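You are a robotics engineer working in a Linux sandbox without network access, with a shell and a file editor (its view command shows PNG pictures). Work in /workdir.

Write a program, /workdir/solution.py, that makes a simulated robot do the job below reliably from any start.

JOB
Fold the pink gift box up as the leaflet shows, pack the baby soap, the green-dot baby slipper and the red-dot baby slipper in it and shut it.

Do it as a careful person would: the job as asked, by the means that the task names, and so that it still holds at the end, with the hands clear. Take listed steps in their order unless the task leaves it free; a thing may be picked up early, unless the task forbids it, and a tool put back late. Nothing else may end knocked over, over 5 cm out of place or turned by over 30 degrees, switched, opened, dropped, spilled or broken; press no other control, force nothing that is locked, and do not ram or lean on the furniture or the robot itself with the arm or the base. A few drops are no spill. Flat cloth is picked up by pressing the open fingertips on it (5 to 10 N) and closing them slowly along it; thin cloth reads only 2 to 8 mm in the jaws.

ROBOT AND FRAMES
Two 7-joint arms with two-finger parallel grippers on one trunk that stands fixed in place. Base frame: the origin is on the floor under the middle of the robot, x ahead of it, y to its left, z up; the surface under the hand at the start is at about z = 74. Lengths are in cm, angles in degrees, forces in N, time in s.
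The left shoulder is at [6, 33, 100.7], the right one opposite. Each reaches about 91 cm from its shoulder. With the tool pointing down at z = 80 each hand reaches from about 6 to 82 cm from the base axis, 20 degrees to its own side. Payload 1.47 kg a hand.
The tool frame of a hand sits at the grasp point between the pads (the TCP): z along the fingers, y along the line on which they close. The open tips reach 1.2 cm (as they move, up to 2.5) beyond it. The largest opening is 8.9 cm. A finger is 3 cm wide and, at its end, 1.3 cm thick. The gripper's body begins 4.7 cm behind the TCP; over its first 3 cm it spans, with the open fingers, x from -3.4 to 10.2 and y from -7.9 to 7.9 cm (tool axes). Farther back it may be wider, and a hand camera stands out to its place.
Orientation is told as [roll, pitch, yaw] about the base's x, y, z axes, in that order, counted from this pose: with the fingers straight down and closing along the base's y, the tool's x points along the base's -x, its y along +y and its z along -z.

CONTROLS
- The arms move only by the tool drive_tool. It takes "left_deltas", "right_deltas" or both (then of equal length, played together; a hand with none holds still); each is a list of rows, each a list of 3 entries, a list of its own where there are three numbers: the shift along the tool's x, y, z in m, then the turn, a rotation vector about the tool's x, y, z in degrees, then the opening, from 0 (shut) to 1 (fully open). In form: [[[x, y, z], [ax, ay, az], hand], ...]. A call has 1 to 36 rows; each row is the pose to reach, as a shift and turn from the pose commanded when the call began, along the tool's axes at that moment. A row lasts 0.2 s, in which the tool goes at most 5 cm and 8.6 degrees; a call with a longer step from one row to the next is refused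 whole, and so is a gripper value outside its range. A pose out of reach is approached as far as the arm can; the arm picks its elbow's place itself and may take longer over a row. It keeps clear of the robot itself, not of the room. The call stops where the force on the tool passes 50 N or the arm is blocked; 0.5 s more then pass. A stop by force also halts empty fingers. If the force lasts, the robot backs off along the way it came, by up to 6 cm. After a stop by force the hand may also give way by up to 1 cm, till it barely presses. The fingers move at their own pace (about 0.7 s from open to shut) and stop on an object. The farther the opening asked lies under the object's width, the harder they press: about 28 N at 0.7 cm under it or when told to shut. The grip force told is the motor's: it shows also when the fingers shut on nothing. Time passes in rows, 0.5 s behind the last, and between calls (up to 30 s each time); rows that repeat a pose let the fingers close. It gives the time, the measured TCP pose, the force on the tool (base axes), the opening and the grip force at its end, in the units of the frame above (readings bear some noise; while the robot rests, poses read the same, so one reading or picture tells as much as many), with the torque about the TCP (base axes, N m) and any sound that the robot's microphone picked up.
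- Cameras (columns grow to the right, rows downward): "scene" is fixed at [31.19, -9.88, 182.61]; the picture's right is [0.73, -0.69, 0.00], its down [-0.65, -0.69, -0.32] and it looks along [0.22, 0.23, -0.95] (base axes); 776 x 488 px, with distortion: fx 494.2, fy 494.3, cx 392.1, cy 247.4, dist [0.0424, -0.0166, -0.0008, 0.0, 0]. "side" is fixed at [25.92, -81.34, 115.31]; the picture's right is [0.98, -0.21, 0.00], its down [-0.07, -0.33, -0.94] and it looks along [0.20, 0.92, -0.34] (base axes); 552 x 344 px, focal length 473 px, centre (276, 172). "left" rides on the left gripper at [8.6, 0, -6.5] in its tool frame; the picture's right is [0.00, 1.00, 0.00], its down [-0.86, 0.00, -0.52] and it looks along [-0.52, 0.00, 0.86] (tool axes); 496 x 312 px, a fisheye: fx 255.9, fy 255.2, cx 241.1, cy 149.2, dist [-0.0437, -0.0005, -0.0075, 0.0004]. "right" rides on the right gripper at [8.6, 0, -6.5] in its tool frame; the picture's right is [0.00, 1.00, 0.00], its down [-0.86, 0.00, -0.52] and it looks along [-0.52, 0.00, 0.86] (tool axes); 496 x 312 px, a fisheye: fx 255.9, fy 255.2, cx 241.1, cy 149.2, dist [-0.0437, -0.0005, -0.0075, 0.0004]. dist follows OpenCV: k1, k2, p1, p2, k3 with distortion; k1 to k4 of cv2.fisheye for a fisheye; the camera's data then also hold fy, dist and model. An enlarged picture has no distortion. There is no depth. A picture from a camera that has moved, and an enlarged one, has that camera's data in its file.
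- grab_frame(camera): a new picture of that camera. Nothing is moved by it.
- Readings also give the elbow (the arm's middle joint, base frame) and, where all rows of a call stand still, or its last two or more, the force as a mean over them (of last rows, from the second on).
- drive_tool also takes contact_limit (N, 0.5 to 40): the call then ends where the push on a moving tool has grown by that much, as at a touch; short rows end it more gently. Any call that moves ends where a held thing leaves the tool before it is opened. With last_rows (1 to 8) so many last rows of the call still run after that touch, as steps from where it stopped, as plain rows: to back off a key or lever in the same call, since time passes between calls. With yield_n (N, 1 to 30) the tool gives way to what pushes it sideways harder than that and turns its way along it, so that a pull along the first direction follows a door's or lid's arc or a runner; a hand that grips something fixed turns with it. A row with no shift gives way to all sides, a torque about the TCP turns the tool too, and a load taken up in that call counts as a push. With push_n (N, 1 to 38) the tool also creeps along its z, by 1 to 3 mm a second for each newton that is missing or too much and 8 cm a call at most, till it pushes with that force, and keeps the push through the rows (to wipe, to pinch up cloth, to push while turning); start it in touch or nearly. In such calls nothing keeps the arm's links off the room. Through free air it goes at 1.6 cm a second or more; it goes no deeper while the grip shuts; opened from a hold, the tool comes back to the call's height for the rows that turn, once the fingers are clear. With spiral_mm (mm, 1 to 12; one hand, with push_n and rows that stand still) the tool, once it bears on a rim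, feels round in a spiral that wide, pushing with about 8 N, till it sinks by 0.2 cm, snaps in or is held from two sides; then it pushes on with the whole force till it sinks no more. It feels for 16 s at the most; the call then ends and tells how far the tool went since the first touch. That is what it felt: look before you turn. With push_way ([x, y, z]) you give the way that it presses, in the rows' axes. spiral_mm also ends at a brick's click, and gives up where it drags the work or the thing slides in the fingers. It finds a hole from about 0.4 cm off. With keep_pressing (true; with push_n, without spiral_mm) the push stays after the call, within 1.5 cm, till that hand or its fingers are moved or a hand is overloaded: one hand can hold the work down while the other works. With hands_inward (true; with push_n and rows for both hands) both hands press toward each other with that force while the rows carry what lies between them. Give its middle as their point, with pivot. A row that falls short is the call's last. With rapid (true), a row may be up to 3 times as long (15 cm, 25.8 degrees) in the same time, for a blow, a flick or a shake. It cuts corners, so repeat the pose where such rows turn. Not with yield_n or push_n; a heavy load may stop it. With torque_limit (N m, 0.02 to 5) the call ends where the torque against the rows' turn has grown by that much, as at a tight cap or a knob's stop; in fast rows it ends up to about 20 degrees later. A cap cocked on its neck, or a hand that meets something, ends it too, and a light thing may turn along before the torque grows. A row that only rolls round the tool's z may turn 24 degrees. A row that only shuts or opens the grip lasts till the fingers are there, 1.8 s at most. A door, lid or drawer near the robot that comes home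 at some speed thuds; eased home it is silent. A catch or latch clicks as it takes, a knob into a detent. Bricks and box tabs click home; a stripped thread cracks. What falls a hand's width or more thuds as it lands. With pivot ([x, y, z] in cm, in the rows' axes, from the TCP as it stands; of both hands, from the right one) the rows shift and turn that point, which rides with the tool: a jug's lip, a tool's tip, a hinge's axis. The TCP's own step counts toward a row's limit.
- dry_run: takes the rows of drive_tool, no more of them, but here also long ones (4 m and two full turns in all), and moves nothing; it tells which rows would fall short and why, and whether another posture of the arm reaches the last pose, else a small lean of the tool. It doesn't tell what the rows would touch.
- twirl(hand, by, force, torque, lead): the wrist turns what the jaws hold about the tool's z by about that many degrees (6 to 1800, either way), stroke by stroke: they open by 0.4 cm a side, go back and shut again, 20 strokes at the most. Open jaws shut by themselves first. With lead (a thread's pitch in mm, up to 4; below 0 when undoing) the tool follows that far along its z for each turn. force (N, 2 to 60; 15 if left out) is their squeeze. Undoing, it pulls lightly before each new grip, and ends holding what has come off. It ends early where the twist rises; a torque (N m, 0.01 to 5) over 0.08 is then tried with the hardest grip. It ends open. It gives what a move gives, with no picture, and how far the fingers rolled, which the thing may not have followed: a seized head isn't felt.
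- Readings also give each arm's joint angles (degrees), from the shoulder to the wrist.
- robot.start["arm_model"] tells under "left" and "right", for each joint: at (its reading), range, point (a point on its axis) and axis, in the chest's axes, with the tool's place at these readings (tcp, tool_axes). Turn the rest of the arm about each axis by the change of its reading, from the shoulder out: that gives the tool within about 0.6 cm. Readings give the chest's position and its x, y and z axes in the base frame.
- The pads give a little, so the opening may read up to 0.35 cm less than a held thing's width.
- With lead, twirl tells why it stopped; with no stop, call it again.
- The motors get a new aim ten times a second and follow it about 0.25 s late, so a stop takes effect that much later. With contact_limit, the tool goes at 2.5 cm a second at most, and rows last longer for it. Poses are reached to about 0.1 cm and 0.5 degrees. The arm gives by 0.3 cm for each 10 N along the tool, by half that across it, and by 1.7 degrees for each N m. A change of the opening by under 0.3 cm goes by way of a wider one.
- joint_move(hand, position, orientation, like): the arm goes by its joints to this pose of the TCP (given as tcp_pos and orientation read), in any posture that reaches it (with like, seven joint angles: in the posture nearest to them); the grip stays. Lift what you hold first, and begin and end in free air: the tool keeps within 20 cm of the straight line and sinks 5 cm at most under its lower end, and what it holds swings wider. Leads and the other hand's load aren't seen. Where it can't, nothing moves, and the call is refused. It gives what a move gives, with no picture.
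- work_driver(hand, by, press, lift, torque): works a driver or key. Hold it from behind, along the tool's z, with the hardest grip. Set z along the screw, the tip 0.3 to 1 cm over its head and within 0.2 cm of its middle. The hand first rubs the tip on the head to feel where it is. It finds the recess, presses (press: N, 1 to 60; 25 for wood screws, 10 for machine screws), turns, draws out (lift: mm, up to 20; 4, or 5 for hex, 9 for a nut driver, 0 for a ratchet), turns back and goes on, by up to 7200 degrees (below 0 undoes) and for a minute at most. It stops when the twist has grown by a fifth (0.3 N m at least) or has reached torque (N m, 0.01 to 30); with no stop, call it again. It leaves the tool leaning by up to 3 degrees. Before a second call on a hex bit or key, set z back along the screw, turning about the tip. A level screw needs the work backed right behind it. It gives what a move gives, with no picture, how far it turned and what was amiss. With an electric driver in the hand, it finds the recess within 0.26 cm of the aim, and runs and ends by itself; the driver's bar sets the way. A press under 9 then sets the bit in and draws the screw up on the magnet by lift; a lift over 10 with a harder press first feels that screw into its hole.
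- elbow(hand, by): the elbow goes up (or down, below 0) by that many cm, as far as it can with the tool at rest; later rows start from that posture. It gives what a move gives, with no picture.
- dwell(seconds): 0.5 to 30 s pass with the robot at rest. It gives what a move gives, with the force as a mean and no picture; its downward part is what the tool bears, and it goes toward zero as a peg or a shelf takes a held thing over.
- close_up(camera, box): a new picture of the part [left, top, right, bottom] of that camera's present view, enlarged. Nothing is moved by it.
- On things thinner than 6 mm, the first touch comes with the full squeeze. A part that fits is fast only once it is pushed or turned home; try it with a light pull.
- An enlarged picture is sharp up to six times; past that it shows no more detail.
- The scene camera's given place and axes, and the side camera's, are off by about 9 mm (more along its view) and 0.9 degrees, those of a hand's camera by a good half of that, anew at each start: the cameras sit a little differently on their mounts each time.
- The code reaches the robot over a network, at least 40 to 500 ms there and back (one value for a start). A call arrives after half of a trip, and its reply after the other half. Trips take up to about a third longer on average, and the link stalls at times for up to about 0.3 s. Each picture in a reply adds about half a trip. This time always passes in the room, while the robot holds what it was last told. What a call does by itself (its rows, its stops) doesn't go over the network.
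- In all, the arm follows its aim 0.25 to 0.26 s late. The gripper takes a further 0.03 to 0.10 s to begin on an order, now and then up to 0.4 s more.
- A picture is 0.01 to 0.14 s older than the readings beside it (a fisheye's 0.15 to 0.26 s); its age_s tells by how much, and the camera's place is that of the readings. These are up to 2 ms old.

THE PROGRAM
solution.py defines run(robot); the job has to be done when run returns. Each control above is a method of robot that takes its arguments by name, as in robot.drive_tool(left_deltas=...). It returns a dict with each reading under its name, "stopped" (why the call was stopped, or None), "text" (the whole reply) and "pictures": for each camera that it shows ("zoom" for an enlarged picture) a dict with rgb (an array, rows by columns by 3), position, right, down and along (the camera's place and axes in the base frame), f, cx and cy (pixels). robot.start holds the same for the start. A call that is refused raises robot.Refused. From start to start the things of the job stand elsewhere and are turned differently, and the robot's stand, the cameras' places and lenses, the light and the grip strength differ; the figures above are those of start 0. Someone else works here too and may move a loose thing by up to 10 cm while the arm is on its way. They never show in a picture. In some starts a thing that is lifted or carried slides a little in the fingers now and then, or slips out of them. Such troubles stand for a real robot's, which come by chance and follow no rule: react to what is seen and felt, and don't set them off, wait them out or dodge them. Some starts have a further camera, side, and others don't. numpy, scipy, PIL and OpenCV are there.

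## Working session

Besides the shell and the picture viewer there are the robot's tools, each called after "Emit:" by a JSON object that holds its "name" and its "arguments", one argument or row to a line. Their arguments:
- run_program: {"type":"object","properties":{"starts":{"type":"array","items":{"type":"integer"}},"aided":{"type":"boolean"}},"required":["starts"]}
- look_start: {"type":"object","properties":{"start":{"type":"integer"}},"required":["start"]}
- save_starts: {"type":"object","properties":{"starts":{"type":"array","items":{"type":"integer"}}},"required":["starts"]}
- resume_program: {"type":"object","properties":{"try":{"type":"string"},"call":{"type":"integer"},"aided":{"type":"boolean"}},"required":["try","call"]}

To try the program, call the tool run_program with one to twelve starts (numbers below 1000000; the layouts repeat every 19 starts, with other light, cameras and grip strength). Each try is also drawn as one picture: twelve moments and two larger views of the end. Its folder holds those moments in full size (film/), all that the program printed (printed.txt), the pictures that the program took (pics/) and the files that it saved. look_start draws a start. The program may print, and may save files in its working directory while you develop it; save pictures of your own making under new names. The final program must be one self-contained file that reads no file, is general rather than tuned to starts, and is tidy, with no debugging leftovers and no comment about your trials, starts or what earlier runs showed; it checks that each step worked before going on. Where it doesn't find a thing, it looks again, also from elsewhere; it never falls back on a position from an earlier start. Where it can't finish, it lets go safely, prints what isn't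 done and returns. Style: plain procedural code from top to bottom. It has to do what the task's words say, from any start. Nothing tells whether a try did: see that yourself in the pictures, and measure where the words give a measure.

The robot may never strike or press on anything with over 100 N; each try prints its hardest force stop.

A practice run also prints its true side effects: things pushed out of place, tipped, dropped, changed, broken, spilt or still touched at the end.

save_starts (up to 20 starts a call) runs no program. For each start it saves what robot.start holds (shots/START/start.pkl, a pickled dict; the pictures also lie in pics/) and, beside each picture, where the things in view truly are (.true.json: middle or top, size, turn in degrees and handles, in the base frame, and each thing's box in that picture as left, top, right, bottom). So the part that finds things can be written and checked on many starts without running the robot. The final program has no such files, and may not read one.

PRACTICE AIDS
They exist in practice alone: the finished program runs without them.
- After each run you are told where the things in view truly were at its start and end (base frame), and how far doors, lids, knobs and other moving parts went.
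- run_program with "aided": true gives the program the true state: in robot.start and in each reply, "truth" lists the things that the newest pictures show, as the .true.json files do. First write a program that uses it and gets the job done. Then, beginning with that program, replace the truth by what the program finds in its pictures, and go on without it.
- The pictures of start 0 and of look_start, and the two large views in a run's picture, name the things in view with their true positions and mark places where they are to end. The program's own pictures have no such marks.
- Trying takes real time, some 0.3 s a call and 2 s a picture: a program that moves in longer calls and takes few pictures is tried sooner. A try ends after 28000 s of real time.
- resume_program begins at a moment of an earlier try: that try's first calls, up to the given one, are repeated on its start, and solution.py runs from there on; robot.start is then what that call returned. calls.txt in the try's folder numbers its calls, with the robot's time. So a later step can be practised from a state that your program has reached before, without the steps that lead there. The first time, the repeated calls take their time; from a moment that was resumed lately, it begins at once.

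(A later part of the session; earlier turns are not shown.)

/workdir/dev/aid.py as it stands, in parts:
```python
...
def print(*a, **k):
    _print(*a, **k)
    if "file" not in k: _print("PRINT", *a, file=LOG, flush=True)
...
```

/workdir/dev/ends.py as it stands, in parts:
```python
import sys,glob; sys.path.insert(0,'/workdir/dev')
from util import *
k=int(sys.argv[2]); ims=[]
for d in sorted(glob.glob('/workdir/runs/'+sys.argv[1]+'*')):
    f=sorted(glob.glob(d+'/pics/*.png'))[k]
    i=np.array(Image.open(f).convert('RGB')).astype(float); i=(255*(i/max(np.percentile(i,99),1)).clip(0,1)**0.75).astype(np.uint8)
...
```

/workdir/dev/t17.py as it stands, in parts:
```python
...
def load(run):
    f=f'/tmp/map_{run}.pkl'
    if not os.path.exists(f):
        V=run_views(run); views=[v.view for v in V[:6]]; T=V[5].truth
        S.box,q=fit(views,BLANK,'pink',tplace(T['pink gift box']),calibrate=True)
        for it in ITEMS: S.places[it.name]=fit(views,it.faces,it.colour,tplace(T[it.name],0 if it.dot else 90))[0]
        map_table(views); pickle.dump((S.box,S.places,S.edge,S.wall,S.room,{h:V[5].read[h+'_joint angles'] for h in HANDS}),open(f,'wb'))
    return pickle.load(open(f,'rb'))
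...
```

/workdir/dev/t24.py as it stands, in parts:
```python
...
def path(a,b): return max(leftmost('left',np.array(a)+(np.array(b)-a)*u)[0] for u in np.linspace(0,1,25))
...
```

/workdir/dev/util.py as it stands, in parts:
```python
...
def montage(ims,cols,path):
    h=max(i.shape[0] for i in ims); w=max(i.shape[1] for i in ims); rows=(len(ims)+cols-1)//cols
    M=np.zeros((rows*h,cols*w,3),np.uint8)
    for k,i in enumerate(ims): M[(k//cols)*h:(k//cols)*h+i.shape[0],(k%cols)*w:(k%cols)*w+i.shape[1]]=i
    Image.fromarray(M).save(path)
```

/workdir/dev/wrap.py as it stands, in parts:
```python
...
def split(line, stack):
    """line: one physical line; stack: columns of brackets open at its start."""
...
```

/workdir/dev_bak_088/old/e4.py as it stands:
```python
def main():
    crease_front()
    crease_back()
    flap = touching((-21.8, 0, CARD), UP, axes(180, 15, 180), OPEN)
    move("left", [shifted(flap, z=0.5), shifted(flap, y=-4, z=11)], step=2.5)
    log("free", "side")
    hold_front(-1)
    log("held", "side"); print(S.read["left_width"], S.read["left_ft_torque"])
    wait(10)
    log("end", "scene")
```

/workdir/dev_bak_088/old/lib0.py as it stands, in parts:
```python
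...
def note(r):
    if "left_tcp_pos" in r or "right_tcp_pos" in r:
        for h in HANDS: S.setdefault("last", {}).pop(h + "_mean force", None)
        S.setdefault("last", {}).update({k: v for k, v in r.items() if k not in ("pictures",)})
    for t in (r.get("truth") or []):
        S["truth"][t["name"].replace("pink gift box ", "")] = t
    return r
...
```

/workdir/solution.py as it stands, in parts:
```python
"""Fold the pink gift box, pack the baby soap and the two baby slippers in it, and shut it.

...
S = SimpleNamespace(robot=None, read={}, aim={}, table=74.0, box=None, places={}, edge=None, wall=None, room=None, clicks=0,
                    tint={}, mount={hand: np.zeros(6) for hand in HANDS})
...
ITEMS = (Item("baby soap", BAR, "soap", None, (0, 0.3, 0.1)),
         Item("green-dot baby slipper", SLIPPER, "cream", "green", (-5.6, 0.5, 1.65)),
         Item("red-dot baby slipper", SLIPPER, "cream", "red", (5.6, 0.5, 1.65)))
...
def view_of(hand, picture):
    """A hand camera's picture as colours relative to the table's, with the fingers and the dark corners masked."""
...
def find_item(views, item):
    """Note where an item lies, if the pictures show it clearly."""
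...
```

View /workdir/v.png

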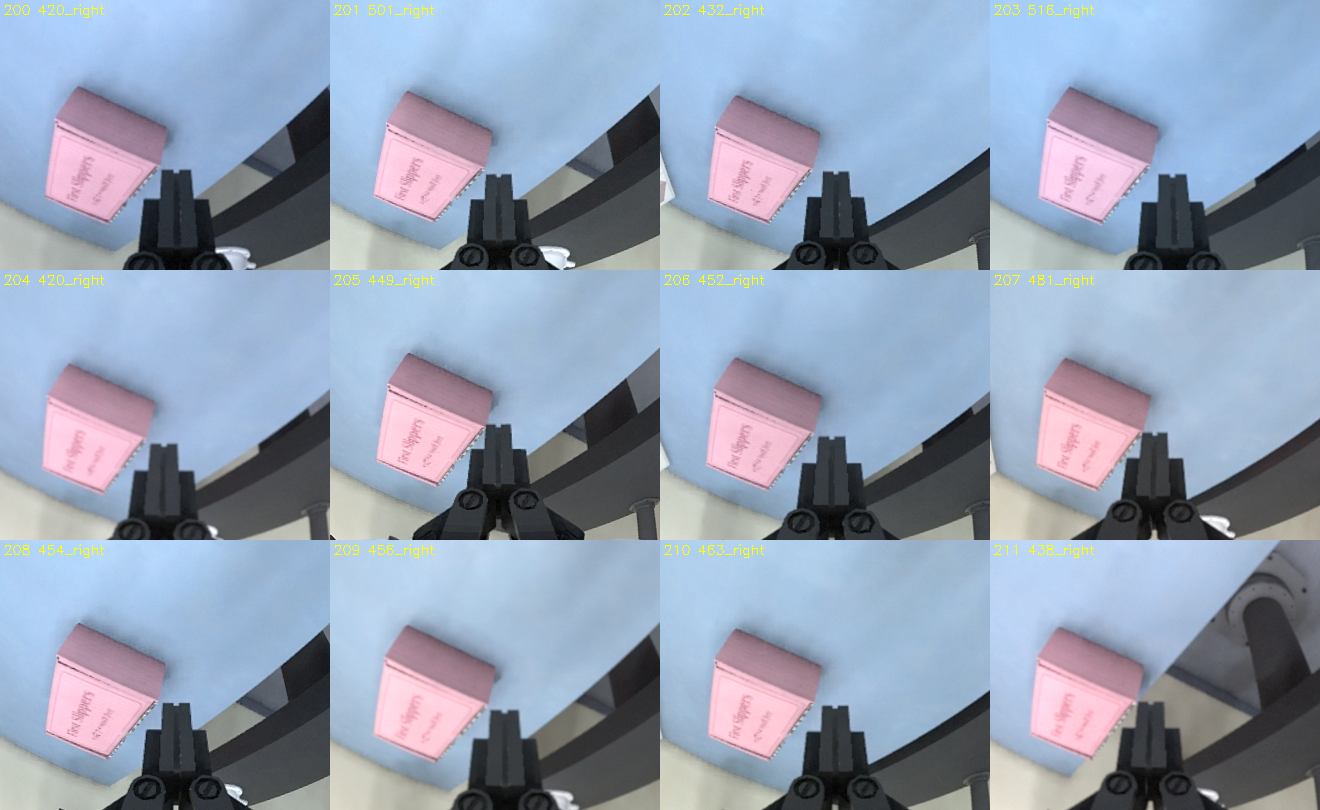

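View /workdir/v2.png

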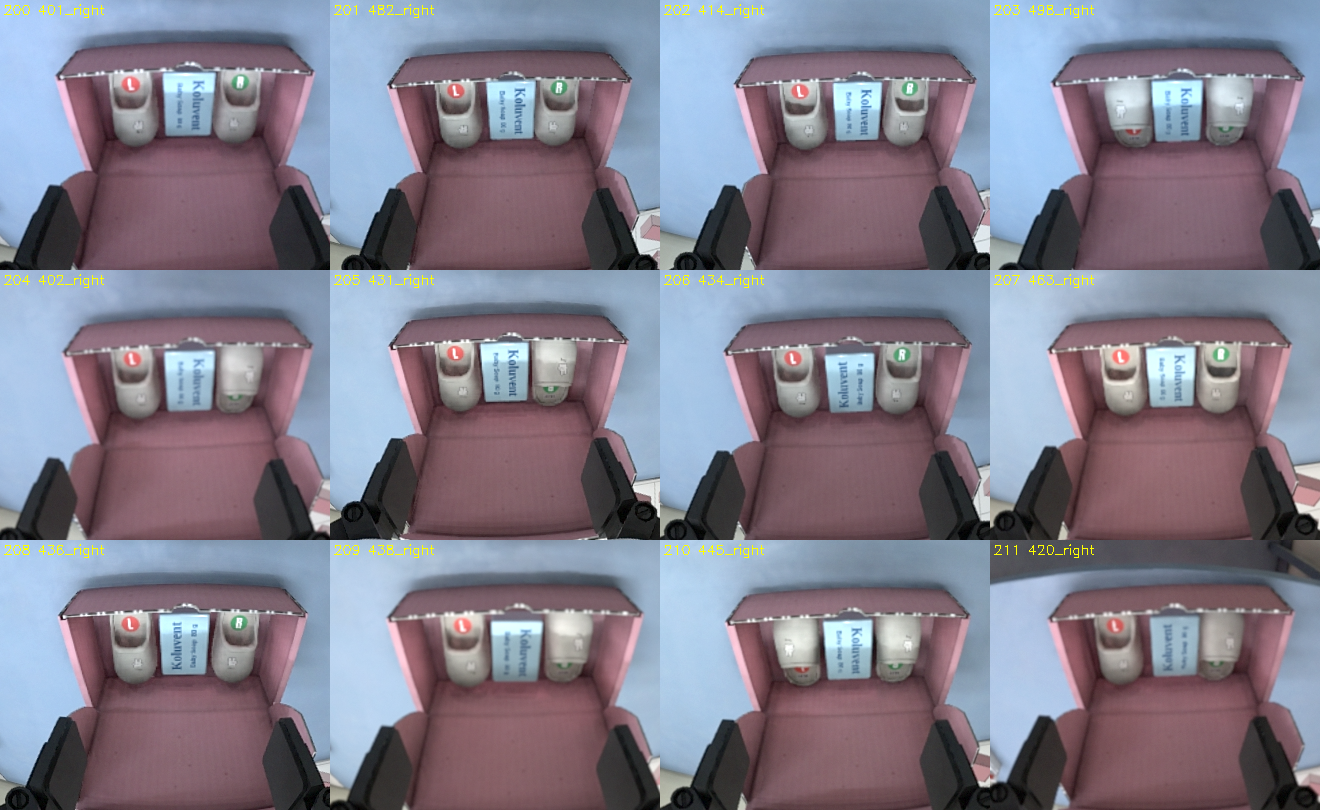

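```bash
cd /workdir; for s in 201 203 206 207 210 211; do echo $s $(ls runs/091_start$s/pics/*.png | xargs -n1 basename | sed 's/.png//' | grep -v '^000' | tr '\n' ' '); done; cat > dev/strip.py <<'EOF'
import sys,glob; sys.path.insert(0,'/workdir/dev')
from util import *
ims=[]
cols=int(sys.argv[1])
for a in sys.argv[2:]:
    r,sl=a.split('@'); d=sorted(glob.glob('/workdir/runs/'+r+'*'))[-1]
    fs=[f for f in sorted(glob.glob(d+'/pics/*.png')) if not f.split('/')[-1].startswith('000')]
    for f in eval('fs['+sl+']'):
        i=np.array(Image.open(f).convert('RGB')).astype(float); i=(255*(i/max(np.percentile(i,99),1)).clip(0,1)**0.75).astype(np.uint8)
        i=cv2.resize(i,None,fx=0.45,fy=0.45,interpolation=cv2.INTER_AREA); cv2.putText(i,d[-3:]+' '+f.split('/')[-1][:-4],(3,12),0,0.4,(255,255,0),1); ims.append(i)
montage(ims,cols,'/workdir/v.png')
EOF
```

```text
201 008_left 010_right 015_left 017_right 022_left 024_right 029_left 034_left 051_left 053_right 060_left 062_right 075_left 077_right 089_right 282_left 286_left 293_left 304_left 306_right 318_left 322_left 333_left 339_left 347_left 351_left 362_left 373_left 375_right 386_left 391_left 401_left 407_left 415_right 419_right 431_right 437_right 482_right 501_right
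203 007_left 010_right 015_left 017_right 022_left 025_right 029_left 034_left 047_right 052_right 069_left 071_right 077_left 080_right 091_left 093_right 105_right 294_left 298_left 309_left 320_left 322_right 335_left 339_left 350_left 356_left 363_left 367_left 378_left 384_left 393_right 397_right 408_right 419_left 421_right 433_right 437_right 448_right 454_right 498_right 516_right
206 007_left 010_right 015_left 017_right 022_left 024_right 029_left 034_left 044_left 047_right 051_left 056_left 068_right 073_right 089_left 091_right 097_left 100_right 113_left 115_right 127_right 311_left 315_left 326_left 332_left 339_left 343_left 354_left 360_left 369_right 373_right 383_right 389_right 434_right 452_right
207 008_left 010_right 015_left 018_right 023_left 025_right 029_left 034_left 047_right 052_right 069_left 071_right 077_left 080_right 093_left 095_right 100_left 102_right 107_left 109_right 122_right 306_left 310_left 321_left 327_left 334_left 338_left 345_left 355_left 357_right 369_left 373_left 383_left 390_left 398_right 402_right 413_right 419_right 463_right 481_right
210 007_left 010_right 015_left 017_right 022_left 025_right 029_left 034_left 050_left 052_right 056_right 061_right 077_left 079_right 085_left 087_right 102_left 104_right 110_left 112_right 124_left 126_right 137_right 322_left 326_left 337_left 343_left 350_left 354_left 365_left 371_left 380_right 384_right 394_right 400_right 445_right 463_right
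211 007_left 010_right 015_left 017_right 022_left 024_right 032_left 034_right 048_left 050_right 063_right 260_left 264_left 271_left 281_left 283_right 296_left 300_left 311_left 317_left 326_left 330_left 340_left 346_left 355_right 359_right 370_right 376_right 420_right 438_right
```

```bash
cd /workdir; python3 dev/strip.py 6 091_start201@15:27 091_start203@6:12 091_start203@22:28 091_start206@6:12 091_start207@25:31 091_start210@6:12 091_start211@11:17; grep -n "" runs/091_start210/calls.txt | sed -n 26,50p | tr '\n' ';'
```

```text
26:26 58.8 s dwell;27:27 59.1 s grab_frame;28:28 60.8 s drive_tool;29:29 63.2 s drive_tool;30:30 64.5 s drive_tool;31:31 66.7 s drive_tool;32:32 69.2 s drive_tool;33:33 70.8 s drive_tool;34:34 72.7 s drive_tool;35:35 74.4 s drive_tool;36:36 78.4 s joint_move;37:37 81.1 s joint_move;38:38 82.4 s dwell;39:39 82.8 s grab_frame;40:40 84.3 s dwell;41:41 84.7 s grab_frame;42:42 99.2 s joint_move;43:43 100.5 s dwell;44:44 100.9 s grab_frame;45:45 103.7 s joint_move;46:46 105.1 s drive_tool;47:47 106.4 s dwell;48:48 106.8 s grab_frame;49:49 108.4 s drive_tool;50:50 110.7 s drive_tool;
```

View /workdir/v.png

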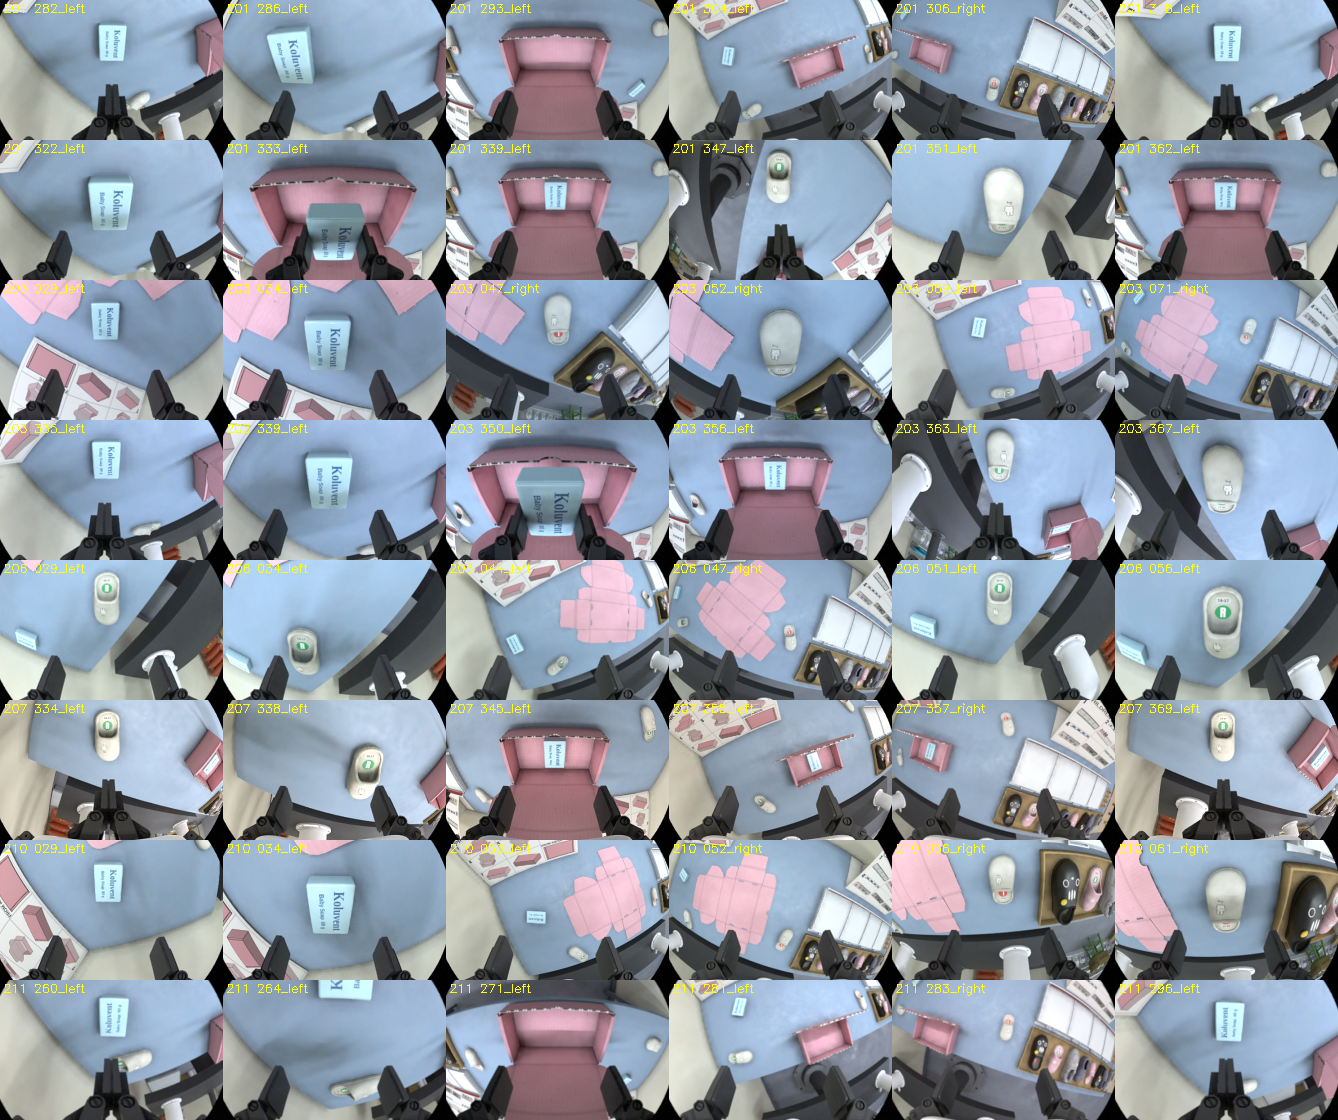

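```bash
cd /workdir; cat runs/091_start210/pics/050_left.json | head -c 700; python3 - <<'EOF'
import json, importlib.util, numpy as np
from PIL import Image
spec=importlib.util.spec_from_file_location('sol','/workdir/runs/091_start210/solution.py'); m=importlib.util.module_from_spec(spec); spec.loader.exec_module(m)
d='/workdir/runs/091_start210/pics/'
print()
for n in ('007_left','015_left','029_left','034_left','050_left','077_left'):
    j=json.load(open(d+n+'.json')); j['rgb']=np.array(Image.open(d+n+'.png').convert('RGB'))
    m.S.read={'left_orientation':[0,0,0],'left_tcp_pos':[0,0,300],'left_width':8.9}
    try:
        v=m.view_of('left',j); m.S.places.clear(); ok=m.find_item([v],m.ITEMS[0]); print(n,ok,np.round(m.S.places.get('baby soap',[0]),1))
    except Exception as e: print(n,repr(e))
EOF
```

```text
{"position": [54.92, 22.92, 121.97], "right": [-0.3411, -0.9401, -0.0012], "down": [-0.9346, 0.339, 0.1077], "along": [-0.1008, 0.0378, -0.9942], "f": 255.9, "cx": 241.1, "cy": 149.2, "fy": 255.2, "dist": [-0.0437, -0.0005, -0.0075, 0.0004], "model": "fisheye", "age_s": 0.169}
007_left True [ 51.9  27.  -23.1]
015_left True [ 52.4  27.7 -23.4]
029_left True [ 52.4  27.6 -24.3]
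034_left True [ 52.4  27.9 -23.3]
050_left True [ 48.8  33.3 156.3]
077_left True [ 48.8  33.2 157.4]
```

Emit:
{"name": "run_program", "arguments": {
  "starts": [212,213,214,215,216,217,218,219,220,221,222,223],
  "aided": false
}}

```text
start 212: the program ran to its end; ended at 1006 s after 414 calls; force stops 0; side effects: none; picture: runs/092_start212/film.png
truly, at the start (base frame, cm): pink gift box middle [51.9, -2.0, 74.1], turned 124.0 degrees; baby soap middle [72.6, 30.2, 75.2], turned 13.0 degrees; pink gift box inside top [51.6, -2.2, 74.3], turned 124.0 degrees; green-dot baby slipper middle [55.3, 37.7, 75.6], turned 163.0 degrees; red-dot baby slipper middle [52.5, -24.6, 75.6], turned 83.0 degrees; pink gift box lid middle [36.8, -12.3, 74.1], turned to -0.0 degrees (shut 90.0, open 0.0); pink gift box back wall middle [44.3, -7.2, 74.1], turned to -0.0 degrees (shut 90.0, open 0.0); pink gift box right inner wall middle [40.3, 15.0, 74.1], turned to 0.0 degrees (shut 90.0, open 0.0); pink gift box right lid wing middle [30.0, -2.5, 74.1], turned to 0.0 degrees (shut 90.0, open 0.0); pink gift box tuck flap middle [29.7, -17.2, 74.1], turned to -0.0 degrees (shut 90.0, open 0.0); pink gift box right wall top middle [42.1, 12.3, 74.1], turned to 0.0 degrees (shut 90.0, open 0.0); pink gift box right back ear middle [36.9, 3.8, 74.1], turned to 0.0 degrees (shut 90.0, open 0.0); pink gift box left lid wing middle [43.5, -22.2, 74.1], turned to 0.0 degrees (shut 90.0, open 0.0); pink gift box right outer wall middle [44.1, 9.5, 74.1], turned to 0.0 degrees (shut 90.0, open 0.0); pink gift box right front ear middle [51.9, 14.0, 74.1], turned to -0.0 degrees (shut 90.0, open 0.0); pink gift box left back ear middle [51.9, -18.1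, 74.1], turned to 0.0 degrees (shut 90.0, open 0.0)
truly, at the end (base frame, cm): pink gift box middle [48.4, 10.6, 74.1], turned -89.0 degrees; baby soap middle [49.2, 11.1, 75.5], turned -179.0 degrees; pink gift box inside top [48.8, 10.6, 74.3], turned -89.0 degrees; green-dot baby slipper middle [48.7, 16.4, 75.9], turned 90.0 degrees; red-dot baby slipper middle [48.7, 5.3, 75.9], turned -90.0 degrees; pink gift box left wall top middle [48.3, 21.2, 80.2], turned to 91.8 degrees (shut 90.0, open 0.0); pink gift box right wall top middle [48.5, 0.1, 80.2], turned to 94.9 degrees (shut 90.0, open 0.0); pink gift box left outer wall middle [48.3, 21.5, 77.2], turned to 89.6 degrees (shut 90.0, open 0.0); pink gift box left front ear middle [44.8, 21.1, 77.1], turned to 89.5 degrees (shut 90.0, open 0.0); pink gift box left lid wing middle [48.3, 20.4, 77.8], turned to 89.0 degrees (shut 90.0, open 0.0); pink gift box left inner wall middle [48.3, 20.8, 77.2], turned to 87.5 degrees (shut 90.0, open 0.0); pink gift box right outer wall middle [48.5, -0.2, 77.2], turned to 89.6 degrees (shut 90.0, open 0.0); pink gift box right front ear middle [45.1, 0.1, 77.1], turned to 89.5 degrees (shut 90.0, open 0.0); pink gift box right lid wing middle [48.5, 0.9, 77.8], turned to 87.9 degrees (shut 90.0, open 0.0); pink gift box left back ear middle [51.6, 21.2, 77.0], turned to 89.6 degrees (shut 90.0, open 0.0); pink gift box right inner wall middle [48.5, 0.4, 77.2], turned to 85.4 degrees (shut 90.0, open 0.0)
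truly, parts that move: pink gift box lid turns from 90 (shut) to 0 (open) degrees: -0 at the start, -2.2 to 91 on the way, 90.9 at the end; pink gift box back wall turns from 90 (shut) to 0 (open) degrees: -0 at the start, -0.1 to 146.5 on the way, 91.3 at the end; pink gift box right inner wall turns from 90 (shut) to 0 (open) degrees: 0 at the start, 0 to 109 on the way, 85.4 at the end; pink gift box right lid wing turns from 90 (shut) to 0 (open) degrees: 0 at the start, -0.4 to 139.1 on the way, 87.9 at the end; pink gift box tuck flap turns from 90 (shut) to 0 (open) degrees: -0 at the start, -0 to 115.6 on the way, 88.6 at the end; pink gift box right wall top turns from 90 (shut) to 0 (open) degrees: 0 at the start, 0 to 99 on the way, 94.9 at the end; pink gift box right back ear turns from 90 (shut) to 0 (open) degrees: 0 at the start, -24.3 to 137.9 on the way, 89.6 at the end; pink gift box left lid wing turns from 90 (shut) to 0 (open) degrees: 0 at the start, -0.4 to 147.9 on the way, 89 at the end
The box is folded, packed and shut.

start 213: the program ran to its end; ended at 965 s after 407 calls; force stops 0; side effects: none; picture: runs/092_start213/film.png
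truly, at the start (base frame, cm): pink gift box middle [54.5, -11.0, 74.1], turned -59.0 degrees; baby soap middle [50.9, 18.3, 75.2], turned 37.0 degrees; pink gift box inside top [54.9, -10.8, 74.3], turned -59.0 degrees; green-dot baby slipper middle [61.6, 36.7, 75.6], turned -42.0 degrees; red-dot baby slipper middle [39.6, -32.1, 75.6], turned -1.0 degrees; pink gift box right front ear middle [53.5, -27.0, 74.1], turned to -0.0 degrees (shut 90.0, open 0.0); pink gift box right outer wall middle [61.7, -22.9, 74.1], turned to 0.0 degrees (shut 90.0, open 0.0); pink gift box front wall middle [46.7, -15.7, 74.1], turned to 0.0 degrees (shut 90.0, open 0.0); pink gift box right wall top middle [63.4, -25.9, 74.1], turned to 0.0 degrees (shut 90.0, open 0.0); pink gift box right inner wall middle [65.1, -28.7, 74.1], turned to 0.0 degrees (shut 90.0, open 0.0); pink gift box right back ear middle [69.1, -17.7, 74.1], turned to 0.0 degrees (shut 90.0, open 0.0); pink gift box back wall middle [62.5, -6.3, 74.1], turned to -0.0 degrees (shut 90.0, open 0.0); small left-foot black cat slipper middle [48.8, -46.1, 77.0], turned 94.0 degrees; pink gift box left front ear middle [40.0, -4.3, 74.1], turned to -0.0 degrees (shut 90.0, open 0.0); pink gift box left inner wall middle [44.0, 6.7, 74.1], turned to 0.0 degrees (shut 90.0, open 0.0); pink gift box left outer wall middle [47.4, 0.9, 74.1], turned to 0.0 degrees (shut 90.0, open 0.0)
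truly, at the end (base frame, cm): pink gift box middle [48.9, 0.2, 74.1], turned -87.0 degrees; baby soap middle [49.5, 0.3, 75.5], turned 2.0 degrees; pink gift box inside top [49.3, 0.2, 74.3], turned -87.0 degrees; green-dot baby slipper middle [48.9, 5.7, 75.9], turned -87.0 degrees; red-dot baby slipper middle [49.5, -5.7, 75.9], turned 90.0 degrees; pink gift box left wall top middle [48.4, 10.7, 80.2], turned to 90.5 degrees (shut 90.0, open 0.0); pink gift box right wall top middle [49.4, -10.3, 80.2], turned to 94.9 degrees (shut 90.0, open 0.0); pink gift box left outer wall middle [48.4, 11.0, 77.2], turned to 89.6 degrees (shut 90.0, open 0.0); pink gift box left front ear middle [45.0, 10.5, 77.1], turned to 89.5 degrees (shut 90.0, open 0.0); pink gift box left lid wing middle [48.5, 9.9, 77.8], turned to 89.0 degrees (shut 90.0, open 0.0); pink gift box left inner wall middle [48.4, 10.3, 77.2], turned to 88.9 degrees (shut 90.0, open 0.0); pink gift box right front ear middle [45.9, -10.5, 77.1], turned to 89.5 degrees (shut 90.0, open 0.0); pink gift box right outer wall middle [49.4, -10.7, 77.2], turned to 89.6 degrees (shut 90.0, open 0.0); pink gift box right lid wing middle [49.3, -9.6, 77.8], turned to 88.0 degrees (shut 90.0, open 0.0); pink gift box left back ear middle [51.8, 10.8, 77.0], turned to 89.6 degrees (shut 90.0, open 0.0); pink gift box right inner wall middle [49.4, -10.0, 77.2], turned to 85.4 degrees (shut 90.0, open 0.0)
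truly, parts that move: pink gift box right front ear turns from 90 (shut) to 0 (open) degrees: -0 at the start, -18.7 to 141.7 on the way, 89.5 at the end; pink gift box right outer wall turns from 90 (shut) to 0 (open) degrees: 0 at the start, 0 to 90.4 on the way, 89.6 at the end; pink gift box front wall turns from 90 (shut) to 0 (open) degrees: 0 at the start, -3.5 to 144.6 on the way, 89.1 at the end; pink gift box right wall top turns from 90 (shut) to 0 (open) degrees: 0 at the start, -0.2 to 98.9 on the way, 94.9 at the end; pink gift box right inner wall turns from 90 (shut) to 0 (open) degrees: 0 at the start, 0 to 109.9 on the way, 85.4 at the end; pink gift box right back ear turns from 90 (shut) to 0 (open) degrees: 0 at the start, -27.6 to 140.6 on the way, 89.6 at the end; pink gift box back wall turns from 90 (shut) to 0 (open) degrees: -0 at the start, -0 to 147.6 on the way, 91.3 at the end; pink gift box left front ear turns from 90 (shut) to 0 (open) degrees: -0 at the start, -18.7 to 142.8 on the way, 89.5 at the end
Trying again, as the right hand was stopped: stopped in row 8 (right hand): the held thing left the tool; the commanded pose is now the measured one.
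The box is folded, packed and shut.

start 214: the program ran to its end; ended at 1014 s after 439 calls; force stops 0; side effects: none; picture: runs/092_start214/film.png
truly, at the start (base frame, cm): pink gift box middle [49.3, 4.4, 74.1], turned -98.0 degrees; baby soap middle [59.6, 35.3, 75.2], turned -116.0 degrees; pink gift box inside top [49.7, 4.4, 74.3], turned -98.0 degrees; green-dot baby slipper middle [40.1, 33.1, 75.6], turned -158.0 degrees; red-dot baby slipper middle [38.0, -26.4, 75.6], turned 93.0 degrees; pink gift box left inner wall middle [52.3, 24.8, 74.1], turned to 0.0 degrees (shut 90.0, open 0.0); pink gift box right front ear middle [38.5, -7.4, 74.1], turned to -0.0 degrees (shut 90.0, open 0.0); pink gift box right outer wall middle [47.3, -9.3, 74.1], turned to 0.0 degrees (shut 90.0, open 0.0); pink gift box left wall top middle [51.8, 21.5, 74.1], turned to 0.0 degrees (shut 90.0, open 0.0); pink gift box right wall top middle [46.8, -12.7, 74.1], turned to 0.0 degrees (shut 90.0, open 0.0); pink gift box front wall middle [40.3, 5.8, 74.1], turned to 0.0 degrees (shut 90.0, open 0.0); pink gift box right inner wall middle [46.4, -16.0, 74.1], turned to 0.0 degrees (shut 90.0, open 0.0); pink gift box left outer wall middle [51.4, 18.2, 74.1], turned to 0.0 degrees (shut 90.0, open 0.0); pink gift box left front ear middle [42.3, 18.8, 74.1], turned to -0.0 degrees (shut 90.0, open 0.0); pink gift box right back ear middle [56.4, -10.0, 74.1], turned to 0.0 degrees (shut 90.0, open 0.0); pink gift box left back ear middle [60.2, 16.2, 74.1], turned to 0.0 degrees (shut 90.0, open 0.0)
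truly, at the end (base frame, cm): pink gift box middle [48.5, 6.4, 74.1], turned -91.0 degrees; baby soap middle [48.3, 6.6, 75.5], turned 178.0 degrees; pink gift box inside top [48.9, 6.4, 74.3], turned -91.0 degrees; green-dot baby slipper middle [49.0, 12.3, 75.9], turned -89.0 degrees; red-dot baby slipper middle [48.7, 0.8, 75.9], turned -93.0 degrees; pink gift box left wall top middle [48.7, 16.9, 80.3], turned to 86.4 degrees (shut 90.0, open 0.0); pink gift box right wall top middle [48.4, -4.2, 80.2], turned to 94.9 degrees (shut 90.0, open 0.0); pink gift box left outer wall middle [48.7, 17.2, 77.2], turned to 89.6 degrees (shut 90.0, open 0.0); pink gift box left front ear middle [45.3, 16.9, 77.1], turned to 89.5 degrees (shut 90.0, open 0.0); pink gift box left lid wing middle [48.7, 16.1, 77.8], turned to 89.0 degrees (shut 90.0, open 0.0); pink gift box left inner wall middle [48.7, 16.5, 77.3], turned to 92.9 degrees (shut 90.0, open 0.0); pink gift box right outer wall middle [48.4, -4.5, 77.2], turned to 89.6 degrees (shut 90.0, open 0.0); pink gift box right front ear middle [44.9, -4.1, 77.1], turned to 89.5 degrees (shut 90.0, open 0.0); pink gift box left back ear middle [52.1, 16.8, 77.0], turned to 89.6 degrees (shut 90.0, open 0.0); pink gift box right lid wing middle [48.4, -3.4, 77.8], turned to 87.9 degrees (shut 90.0, open 0.0); pink gift box right inner wall middle [48.4, -3.8, 77.2], turned to 85.4 degrees (shut 90.0, open 0.0)
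truly, parts that move: pink gift box left inner wall turns from 90 (shut) to 0 (open) degrees: 0 at the start, -34.3 to 109.8 on the way, 92.9 at the end; pink gift box right front ear turns from 90 (shut) to 0 (open) degrees: -0 at the start, -17.8 to 140.7 on the way, 89.5 at the end; pink gift box right outer wall turns from 90 (shut) to 0 (open) degrees: 0 at the start, -0.1 to 90.4 on the way, 89.6 at the end; pink gift box left wall top turns from 90 (shut) to 0 (open) degrees: 0 at the start, -15.6 to 86.6 on the way, 86.4 at the end; pink gift box right wall top turns from 90 (shut) to 0 (open) degrees: 0 at the start, -0.2 to 97.8 on the way, 94.9 at the end; pink gift box front wall turns from 90 (shut) to 0 (open) degrees: 0 at the start, -4.5 to 144.3 on the way, 89.1 at the end; pink gift box right inner wall turns from 90 (shut) to 0 (open) degrees: 0 at the start, 0 to 109.7 on the way, 85.4 at the end; pink gift box left outer wall turns from 90 (shut) to 0 (open) degrees: 0 at the start, -8.3 to 90.4 on the way, 89.6 at the end
Trying again, as the baby soap is not under the hand.
The box is folded, packed and shut.

start 215: the program ran to its end; ended at 990 s after 402 calls; force stops 0; side effects: none; picture: runs/092_start215/film.png
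truly, at the start (base frame, cm): pink gift box middle [51.0, 5.0, 74.1], turned -124.0 degrees; baby soap middle [59.6, 33.8, 75.2], turned 117.0 degrees; pink gift box inside top [51.3, 4.8, 74.3], turned -124.0 degrees; green-dot baby slipper middle [39.3, 40.3, 75.6], turned 168.0 degrees; red-dot baby slipper middle [46.6, -21.4, 75.6], turned -81.0 degrees; pink gift box left front ear middle [50.8, 21.1, 74.1], turned to -0.0 degrees (shut 90.0, open 0.0); pink gift box right inner wall middle [39.5, -12.1, 74.1], turned to 0.0 degrees (shut 90.0, open 0.0); pink gift box right wall top middle [41.3, -9.4, 74.1], turned to 0.0 degrees (shut 90.0, open 0.0); pink gift box right outer wall middle [43.2, -6.5, 74.1], turned to 0.0 degrees (shut 90.0, open 0.0); pink gift box right front ear middle [36.1, -0.9, 74.1], turned to -0.0 degrees (shut 90.0, open 0.0); pink gift box left wall top middle [60.6, 19.4, 74.1], turned to 0.0 degrees (shut 90.0, open 0.0); pink gift box front wall middle [43.3, 10.1, 74.1], turned to 0.0 degrees (shut 90.0, open 0.0); pink gift box left inner wall middle [62.4, 22.1, 74.1], turned to 0.0 degrees (shut 90.0, open 0.0); pink gift box left outer wall middle [58.7, 16.6, 74.1], turned to 0.0 degrees (shut 90.0, open 0.0); pink gift box right back ear middle [51.1, -11.0, 74.1], turned to 0.0 degrees (shut 90.0, open 0.0); pink gift box right lid wing middle [59.6, -15.1, 74.1], turned to 0.0 degrees (shut 90.0, open 0.0)
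truly, at the end (base frame, cm): pink gift box middle [48.4, 10.1, 74.1], turned -89.0 degrees; baby soap middle [48.6, 10.3, 75.5], turned -179.0 degrees; pink gift box inside top [48.8, 10.1, 74.3], turned -89.0 degrees; green-dot baby slipper middle [48.6, 15.7, 75.9], turned 92.0 degrees; red-dot baby slipper middle [48.9, 4.6, 75.9], turned 91.0 degrees; pink gift box left wall top middle [48.1, 20.6, 80.2], turned to 92.1 degrees (shut 90.0, open 0.0); pink gift box right wall top middle [48.7, -0.4, 80.3], turned to 89.5 degrees (shut 90.0, open 0.0); pink gift box left outer wall middle [48.1, 20.9, 77.2], turned to 89.6 degrees (shut 90.0, open 0.0); pink gift box left front ear middle [44.7, 20.5, 77.1], turned to 89.5 degrees (shut 90.0, open 0.0); pink gift box left lid wing middle [48.2, 19.8, 77.8], turned to 89.0 degrees (shut 90.0, open 0.0); pink gift box left inner wall middle [48.1, 20.2, 77.2], turned to 87.3 degrees (shut 90.0, open 0.0); pink gift box right outer wall middle [48.7, -0.8, 77.2], turned to 89.5 degrees (shut 90.0, open 0.0); pink gift box right front ear middle [45.2, -0.5, 77.1], turned to 89.5 degrees (shut 90.0, open 0.0); pink gift box right lid wing middle [48.6, 0.4, 77.8], turned to 89.0 degrees (shut 90.0, open 0.0); pink gift box left back ear middle [51.5, 20.7, 77.0], turned to 89.6 degrees (shut 90.0, open 0.0); pink gift box right inner wall middle [48.7, 0.0, 77.3], turned to 89.9 degrees (shut 90.0, open 0.0)
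truly, parts that move: pink gift box left front ear turns from 90 (shut) to 0 (open) degrees: -0 at the start, -17.6 to 143.5 on the way, 89.5 at the end; pink gift box right inner wall turns from 90 (shut) to 0 (open) degrees: 0 at the start, -1.4 to 109.9 on the way, 89.9 at the end; pink gift box right wall top turns from 90 (shut) to 0 (open) degrees: 0 at the start, -1.3 to 99.2 on the way, 89.5 at the end; pink gift box right outer wall turns from 90 (shut) to 0 (open) degrees: 0 at the start, -1.1 to 90.4 on the way, 89.5 at the end; pink gift box right front ear turns from 90 (shut) to 0 (open) degrees: -0 at the start, -17.6 to 143.9 on the way, 89.5 at the end; pink gift box left wall top turns from 90 (shut) to 0 (open) degrees: 0 at the start, -0.2 to 99.2 on the way, 92.1 at the end; pink gift box front wall turns from 90 (shut) to 0 (open) degrees: 0 at the start, -3.3 to 144.2 on the way, 89.1 at the end; pink gift box left inner wall turns from 90 (shut) to 0 (open) degrees: 0 at the start, 0 to 109.1 on the way, 87.3 at the end
The box is folded, packed and shut.

start 216: the program ran to its end; ended at 819 s after 381 calls; force stops 0; side effects: none; picture: runs/092_start216/film.png
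truly, at the start (base frame, cm): pink gift box middle [40.3, -2.9, 74.1], turned -80.0 degrees; baby soap middle [54.3, 24.0, 75.2], turned -176.0 degrees; pink gift box inside top [40.7, -2.9, 74.3], turned -80.0 degrees; green-dot baby slipper middle [43.7, 37.6, 75.6], turned 172.0 degrees; red-dot baby slipper middle [26.2, -25.0, 75.6], turned 19.0 degrees; pink gift box right outer wall middle [42.7, -16.6, 74.1], turned to 0.0 degrees (shut 90.0, open 0.0); pink gift box right wall top middle [43.3, -19.9, 74.1], turned to 0.0 degrees (shut 90.0, open 0.0); pink gift box right inner wall middle [43.9, -23.2, 74.1], turned to 0.0 degrees (shut 90.0, open 0.0); pink gift box right back ear middle [51.5, -14.4, 74.1], turned to 0.0 degrees (shut 90.0, open 0.0); pink gift box right front ear middle [33.7, -17.5, 74.1], turned to -0.0 degrees (shut 90.0, open 0.0); pink gift box back wall middle [49.4, -1.3, 74.1], turned to -0.0 degrees (shut 90.0, open 0.0); pink gift box front wall middle [31.2, -4.5, 74.1], turned to 0.0 degrees (shut 90.0, open 0.0); pink gift box right lid wing middle [60.5, -11.5, 74.1], turned to 0.0 degrees (shut 90.0, open 0.0); pink gift box left inner wall middle [36.7, 17.4, 74.1], turned to 0.0 degrees (shut 90.0, open 0.0); pink gift box left wall top middle [37.2, 14.1, 74.1], turned to 0.0 degrees (shut 90.0, open 0.0); pink gift box left outer wall middle [37.8, 10.8, 74.1], turned to 0.0 degrees (shut 90.0, open 0.0)
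truly, at the end (base frame, cm): pink gift box middle [48.2, 6.1, 74.1], turned -88.0 degrees; baby soap middle [48.1, 5.9, 75.5], turned 3.0 degrees; pink gift box inside top [48.6, 6.1, 74.3], turned -88.0 degrees; green-dot baby slipper middle [48.3, 12.1, 75.9], turned 93.0 degrees; red-dot baby slipper middle [48.8, 0.5, 75.9], turned 92.0 degrees; pink gift box left wall top middle [47.8, 16.6, 80.2], turned to 91.1 degrees (shut 90.0, open 0.0); pink gift box right wall top middle [48.7, -4.5, 80.3], turned to 89.9 degrees (shut 90.0, open 0.0); pink gift box left outer wall middle [47.8, 16.9, 77.2], turned to 89.6 degrees (shut 90.0, open 0.0); pink gift box left front ear middle [44.3, 16.4, 77.1], turned to 89.5 degrees (shut 90.0, open 0.0); pink gift box left lid wing middle [47.8, 15.8, 77.8], turned to 89.0 degrees (shut 90.0, open 0.0); pink gift box left inner wall middle [47.8, 16.2, 77.2], turned to 88.2 degrees (shut 90.0, open 0.0); pink gift box right front ear middle [45.2, -4.6, 77.1], turned to 89.5 degrees (shut 90.0, open 0.0); pink gift box right outer wall middle [48.7, -4.8, 77.2], turned to 89.5 degrees (shut 90.0, open 0.0); pink gift box left back ear middle [51.1, 16.7, 77.0], turned to 89.6 degrees (shut 90.0, open 0.0); pink gift box right lid wing middle [48.6, -3.7, 77.8], turned to 89.0 degrees (shut 90.0, open 0.0); pink gift box right inner wall middle [48.7, -4.1, 77.3], turned to 89.5 degrees (shut 90.0, open 0.0)
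truly, parts that move: pink gift box right outer wall turns from 90 (shut) to 0 (open) degrees: 0 at the start, 0 to 90.4 on the way, 89.5 at the end; pink gift box right wall top turns from 90 (shut) to 0 (open) degrees: 0 at the start, -0.1 to 98.4 on the way, 89.9 at the end; pink gift box right inner wall turns from 90 (shut) to 0 (open) degrees: 0 at the start, 0 to 109.2 on the way, 89.5 at the end; pink gift box right back ear turns from 90 (shut) to 0 (open) degrees: 0 at the start, -26.6 to 139.9 on the way, 89.6 at the end; pink gift box right front ear turns from 90 (shut) to 0 (open) degrees: -0 at the start, -17 to 142.2 on the way, 89.5 at the end; pink gift box back wall turns from 90 (shut) to 0 (open) degrees: -0 at the start, -0 to 147.3 on the way, 91.3 at the end; pink gift box front wall turns from 90 (shut) to 0 (open) degrees: 0 at the start, -3.9 to 143.9 on the way, 89.1 at the end; pink gift box right lid wing turns from 90 (shut) to 0 (open) degrees: 0 at the start, -0.1 to 142.2 on the way, 89 at the end
The box is folded, packed and shut.

start 217: the program ran to its end; ended at 924 s after 409 calls; force stops 0; side effects: none; picture: runs/092_start217/film.png
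truly, at the start (base frame, cm): pink gift box middle [48.5, -4.7, 74.1], turned -174.0 degrees; baby soap middle [49.2, 13.7, 75.2], turned -133.0 degrees; pink gift box inside top [48.5, -5.1, 74.3], turned -174.0 degrees; green-dot baby slipper middle [49.1, 33.4, 75.6], turned -64.0 degrees; red-dot baby slipper middle [31.7, -34.3, 75.6], turned -93.0 degrees; pink gift box lid middle [50.3, -22.8, 74.1], turned to -0.0 degrees (shut 90.0, open 0.0); pink gift box back wall middle [49.4, -13.8, 74.1], turned to -0.0 degrees (shut 90.0, open 0.0); pink gift box left lid wing middle [62.2, -21.7, 74.1], turned to 0.0 degrees (shut 90.0, open 0.0); pink gift box tuck flap middle [51.2, -31.5, 74.1], turned to -0.0 degrees (shut 90.0, open 0.0); pink gift box left back ear middle [62.6, -12.3, 74.1], turned to 0.0 degrees (shut 90.0, open 0.0); pink gift box right lid wing middle [38.5, -24.2, 74.1], turned to 0.0 degrees (shut 90.0, open 0.0); pink gift box right back ear middle [36.2, -15.1, 74.1], turned to 0.0 degrees (shut 90.0, open 0.0); pink gift box front wall middle [47.5, 4.5, 74.1], turned to 0.0 degrees (shut 90.0, open 0.0); pink gift box left outer wall middle [62.3, -3.2, 74.1], turned to 0.0 degrees (shut 90.0, open 0.0); pink gift box right front ear middle [34.4, 3.0, 74.1], turned to -0.0 degrees (shut 90.0, open 0.0); pink gift box left wall top middle [65.6, -2.9, 74.1], turned to 0.0 degrees (shut 90.0, open 0.0)
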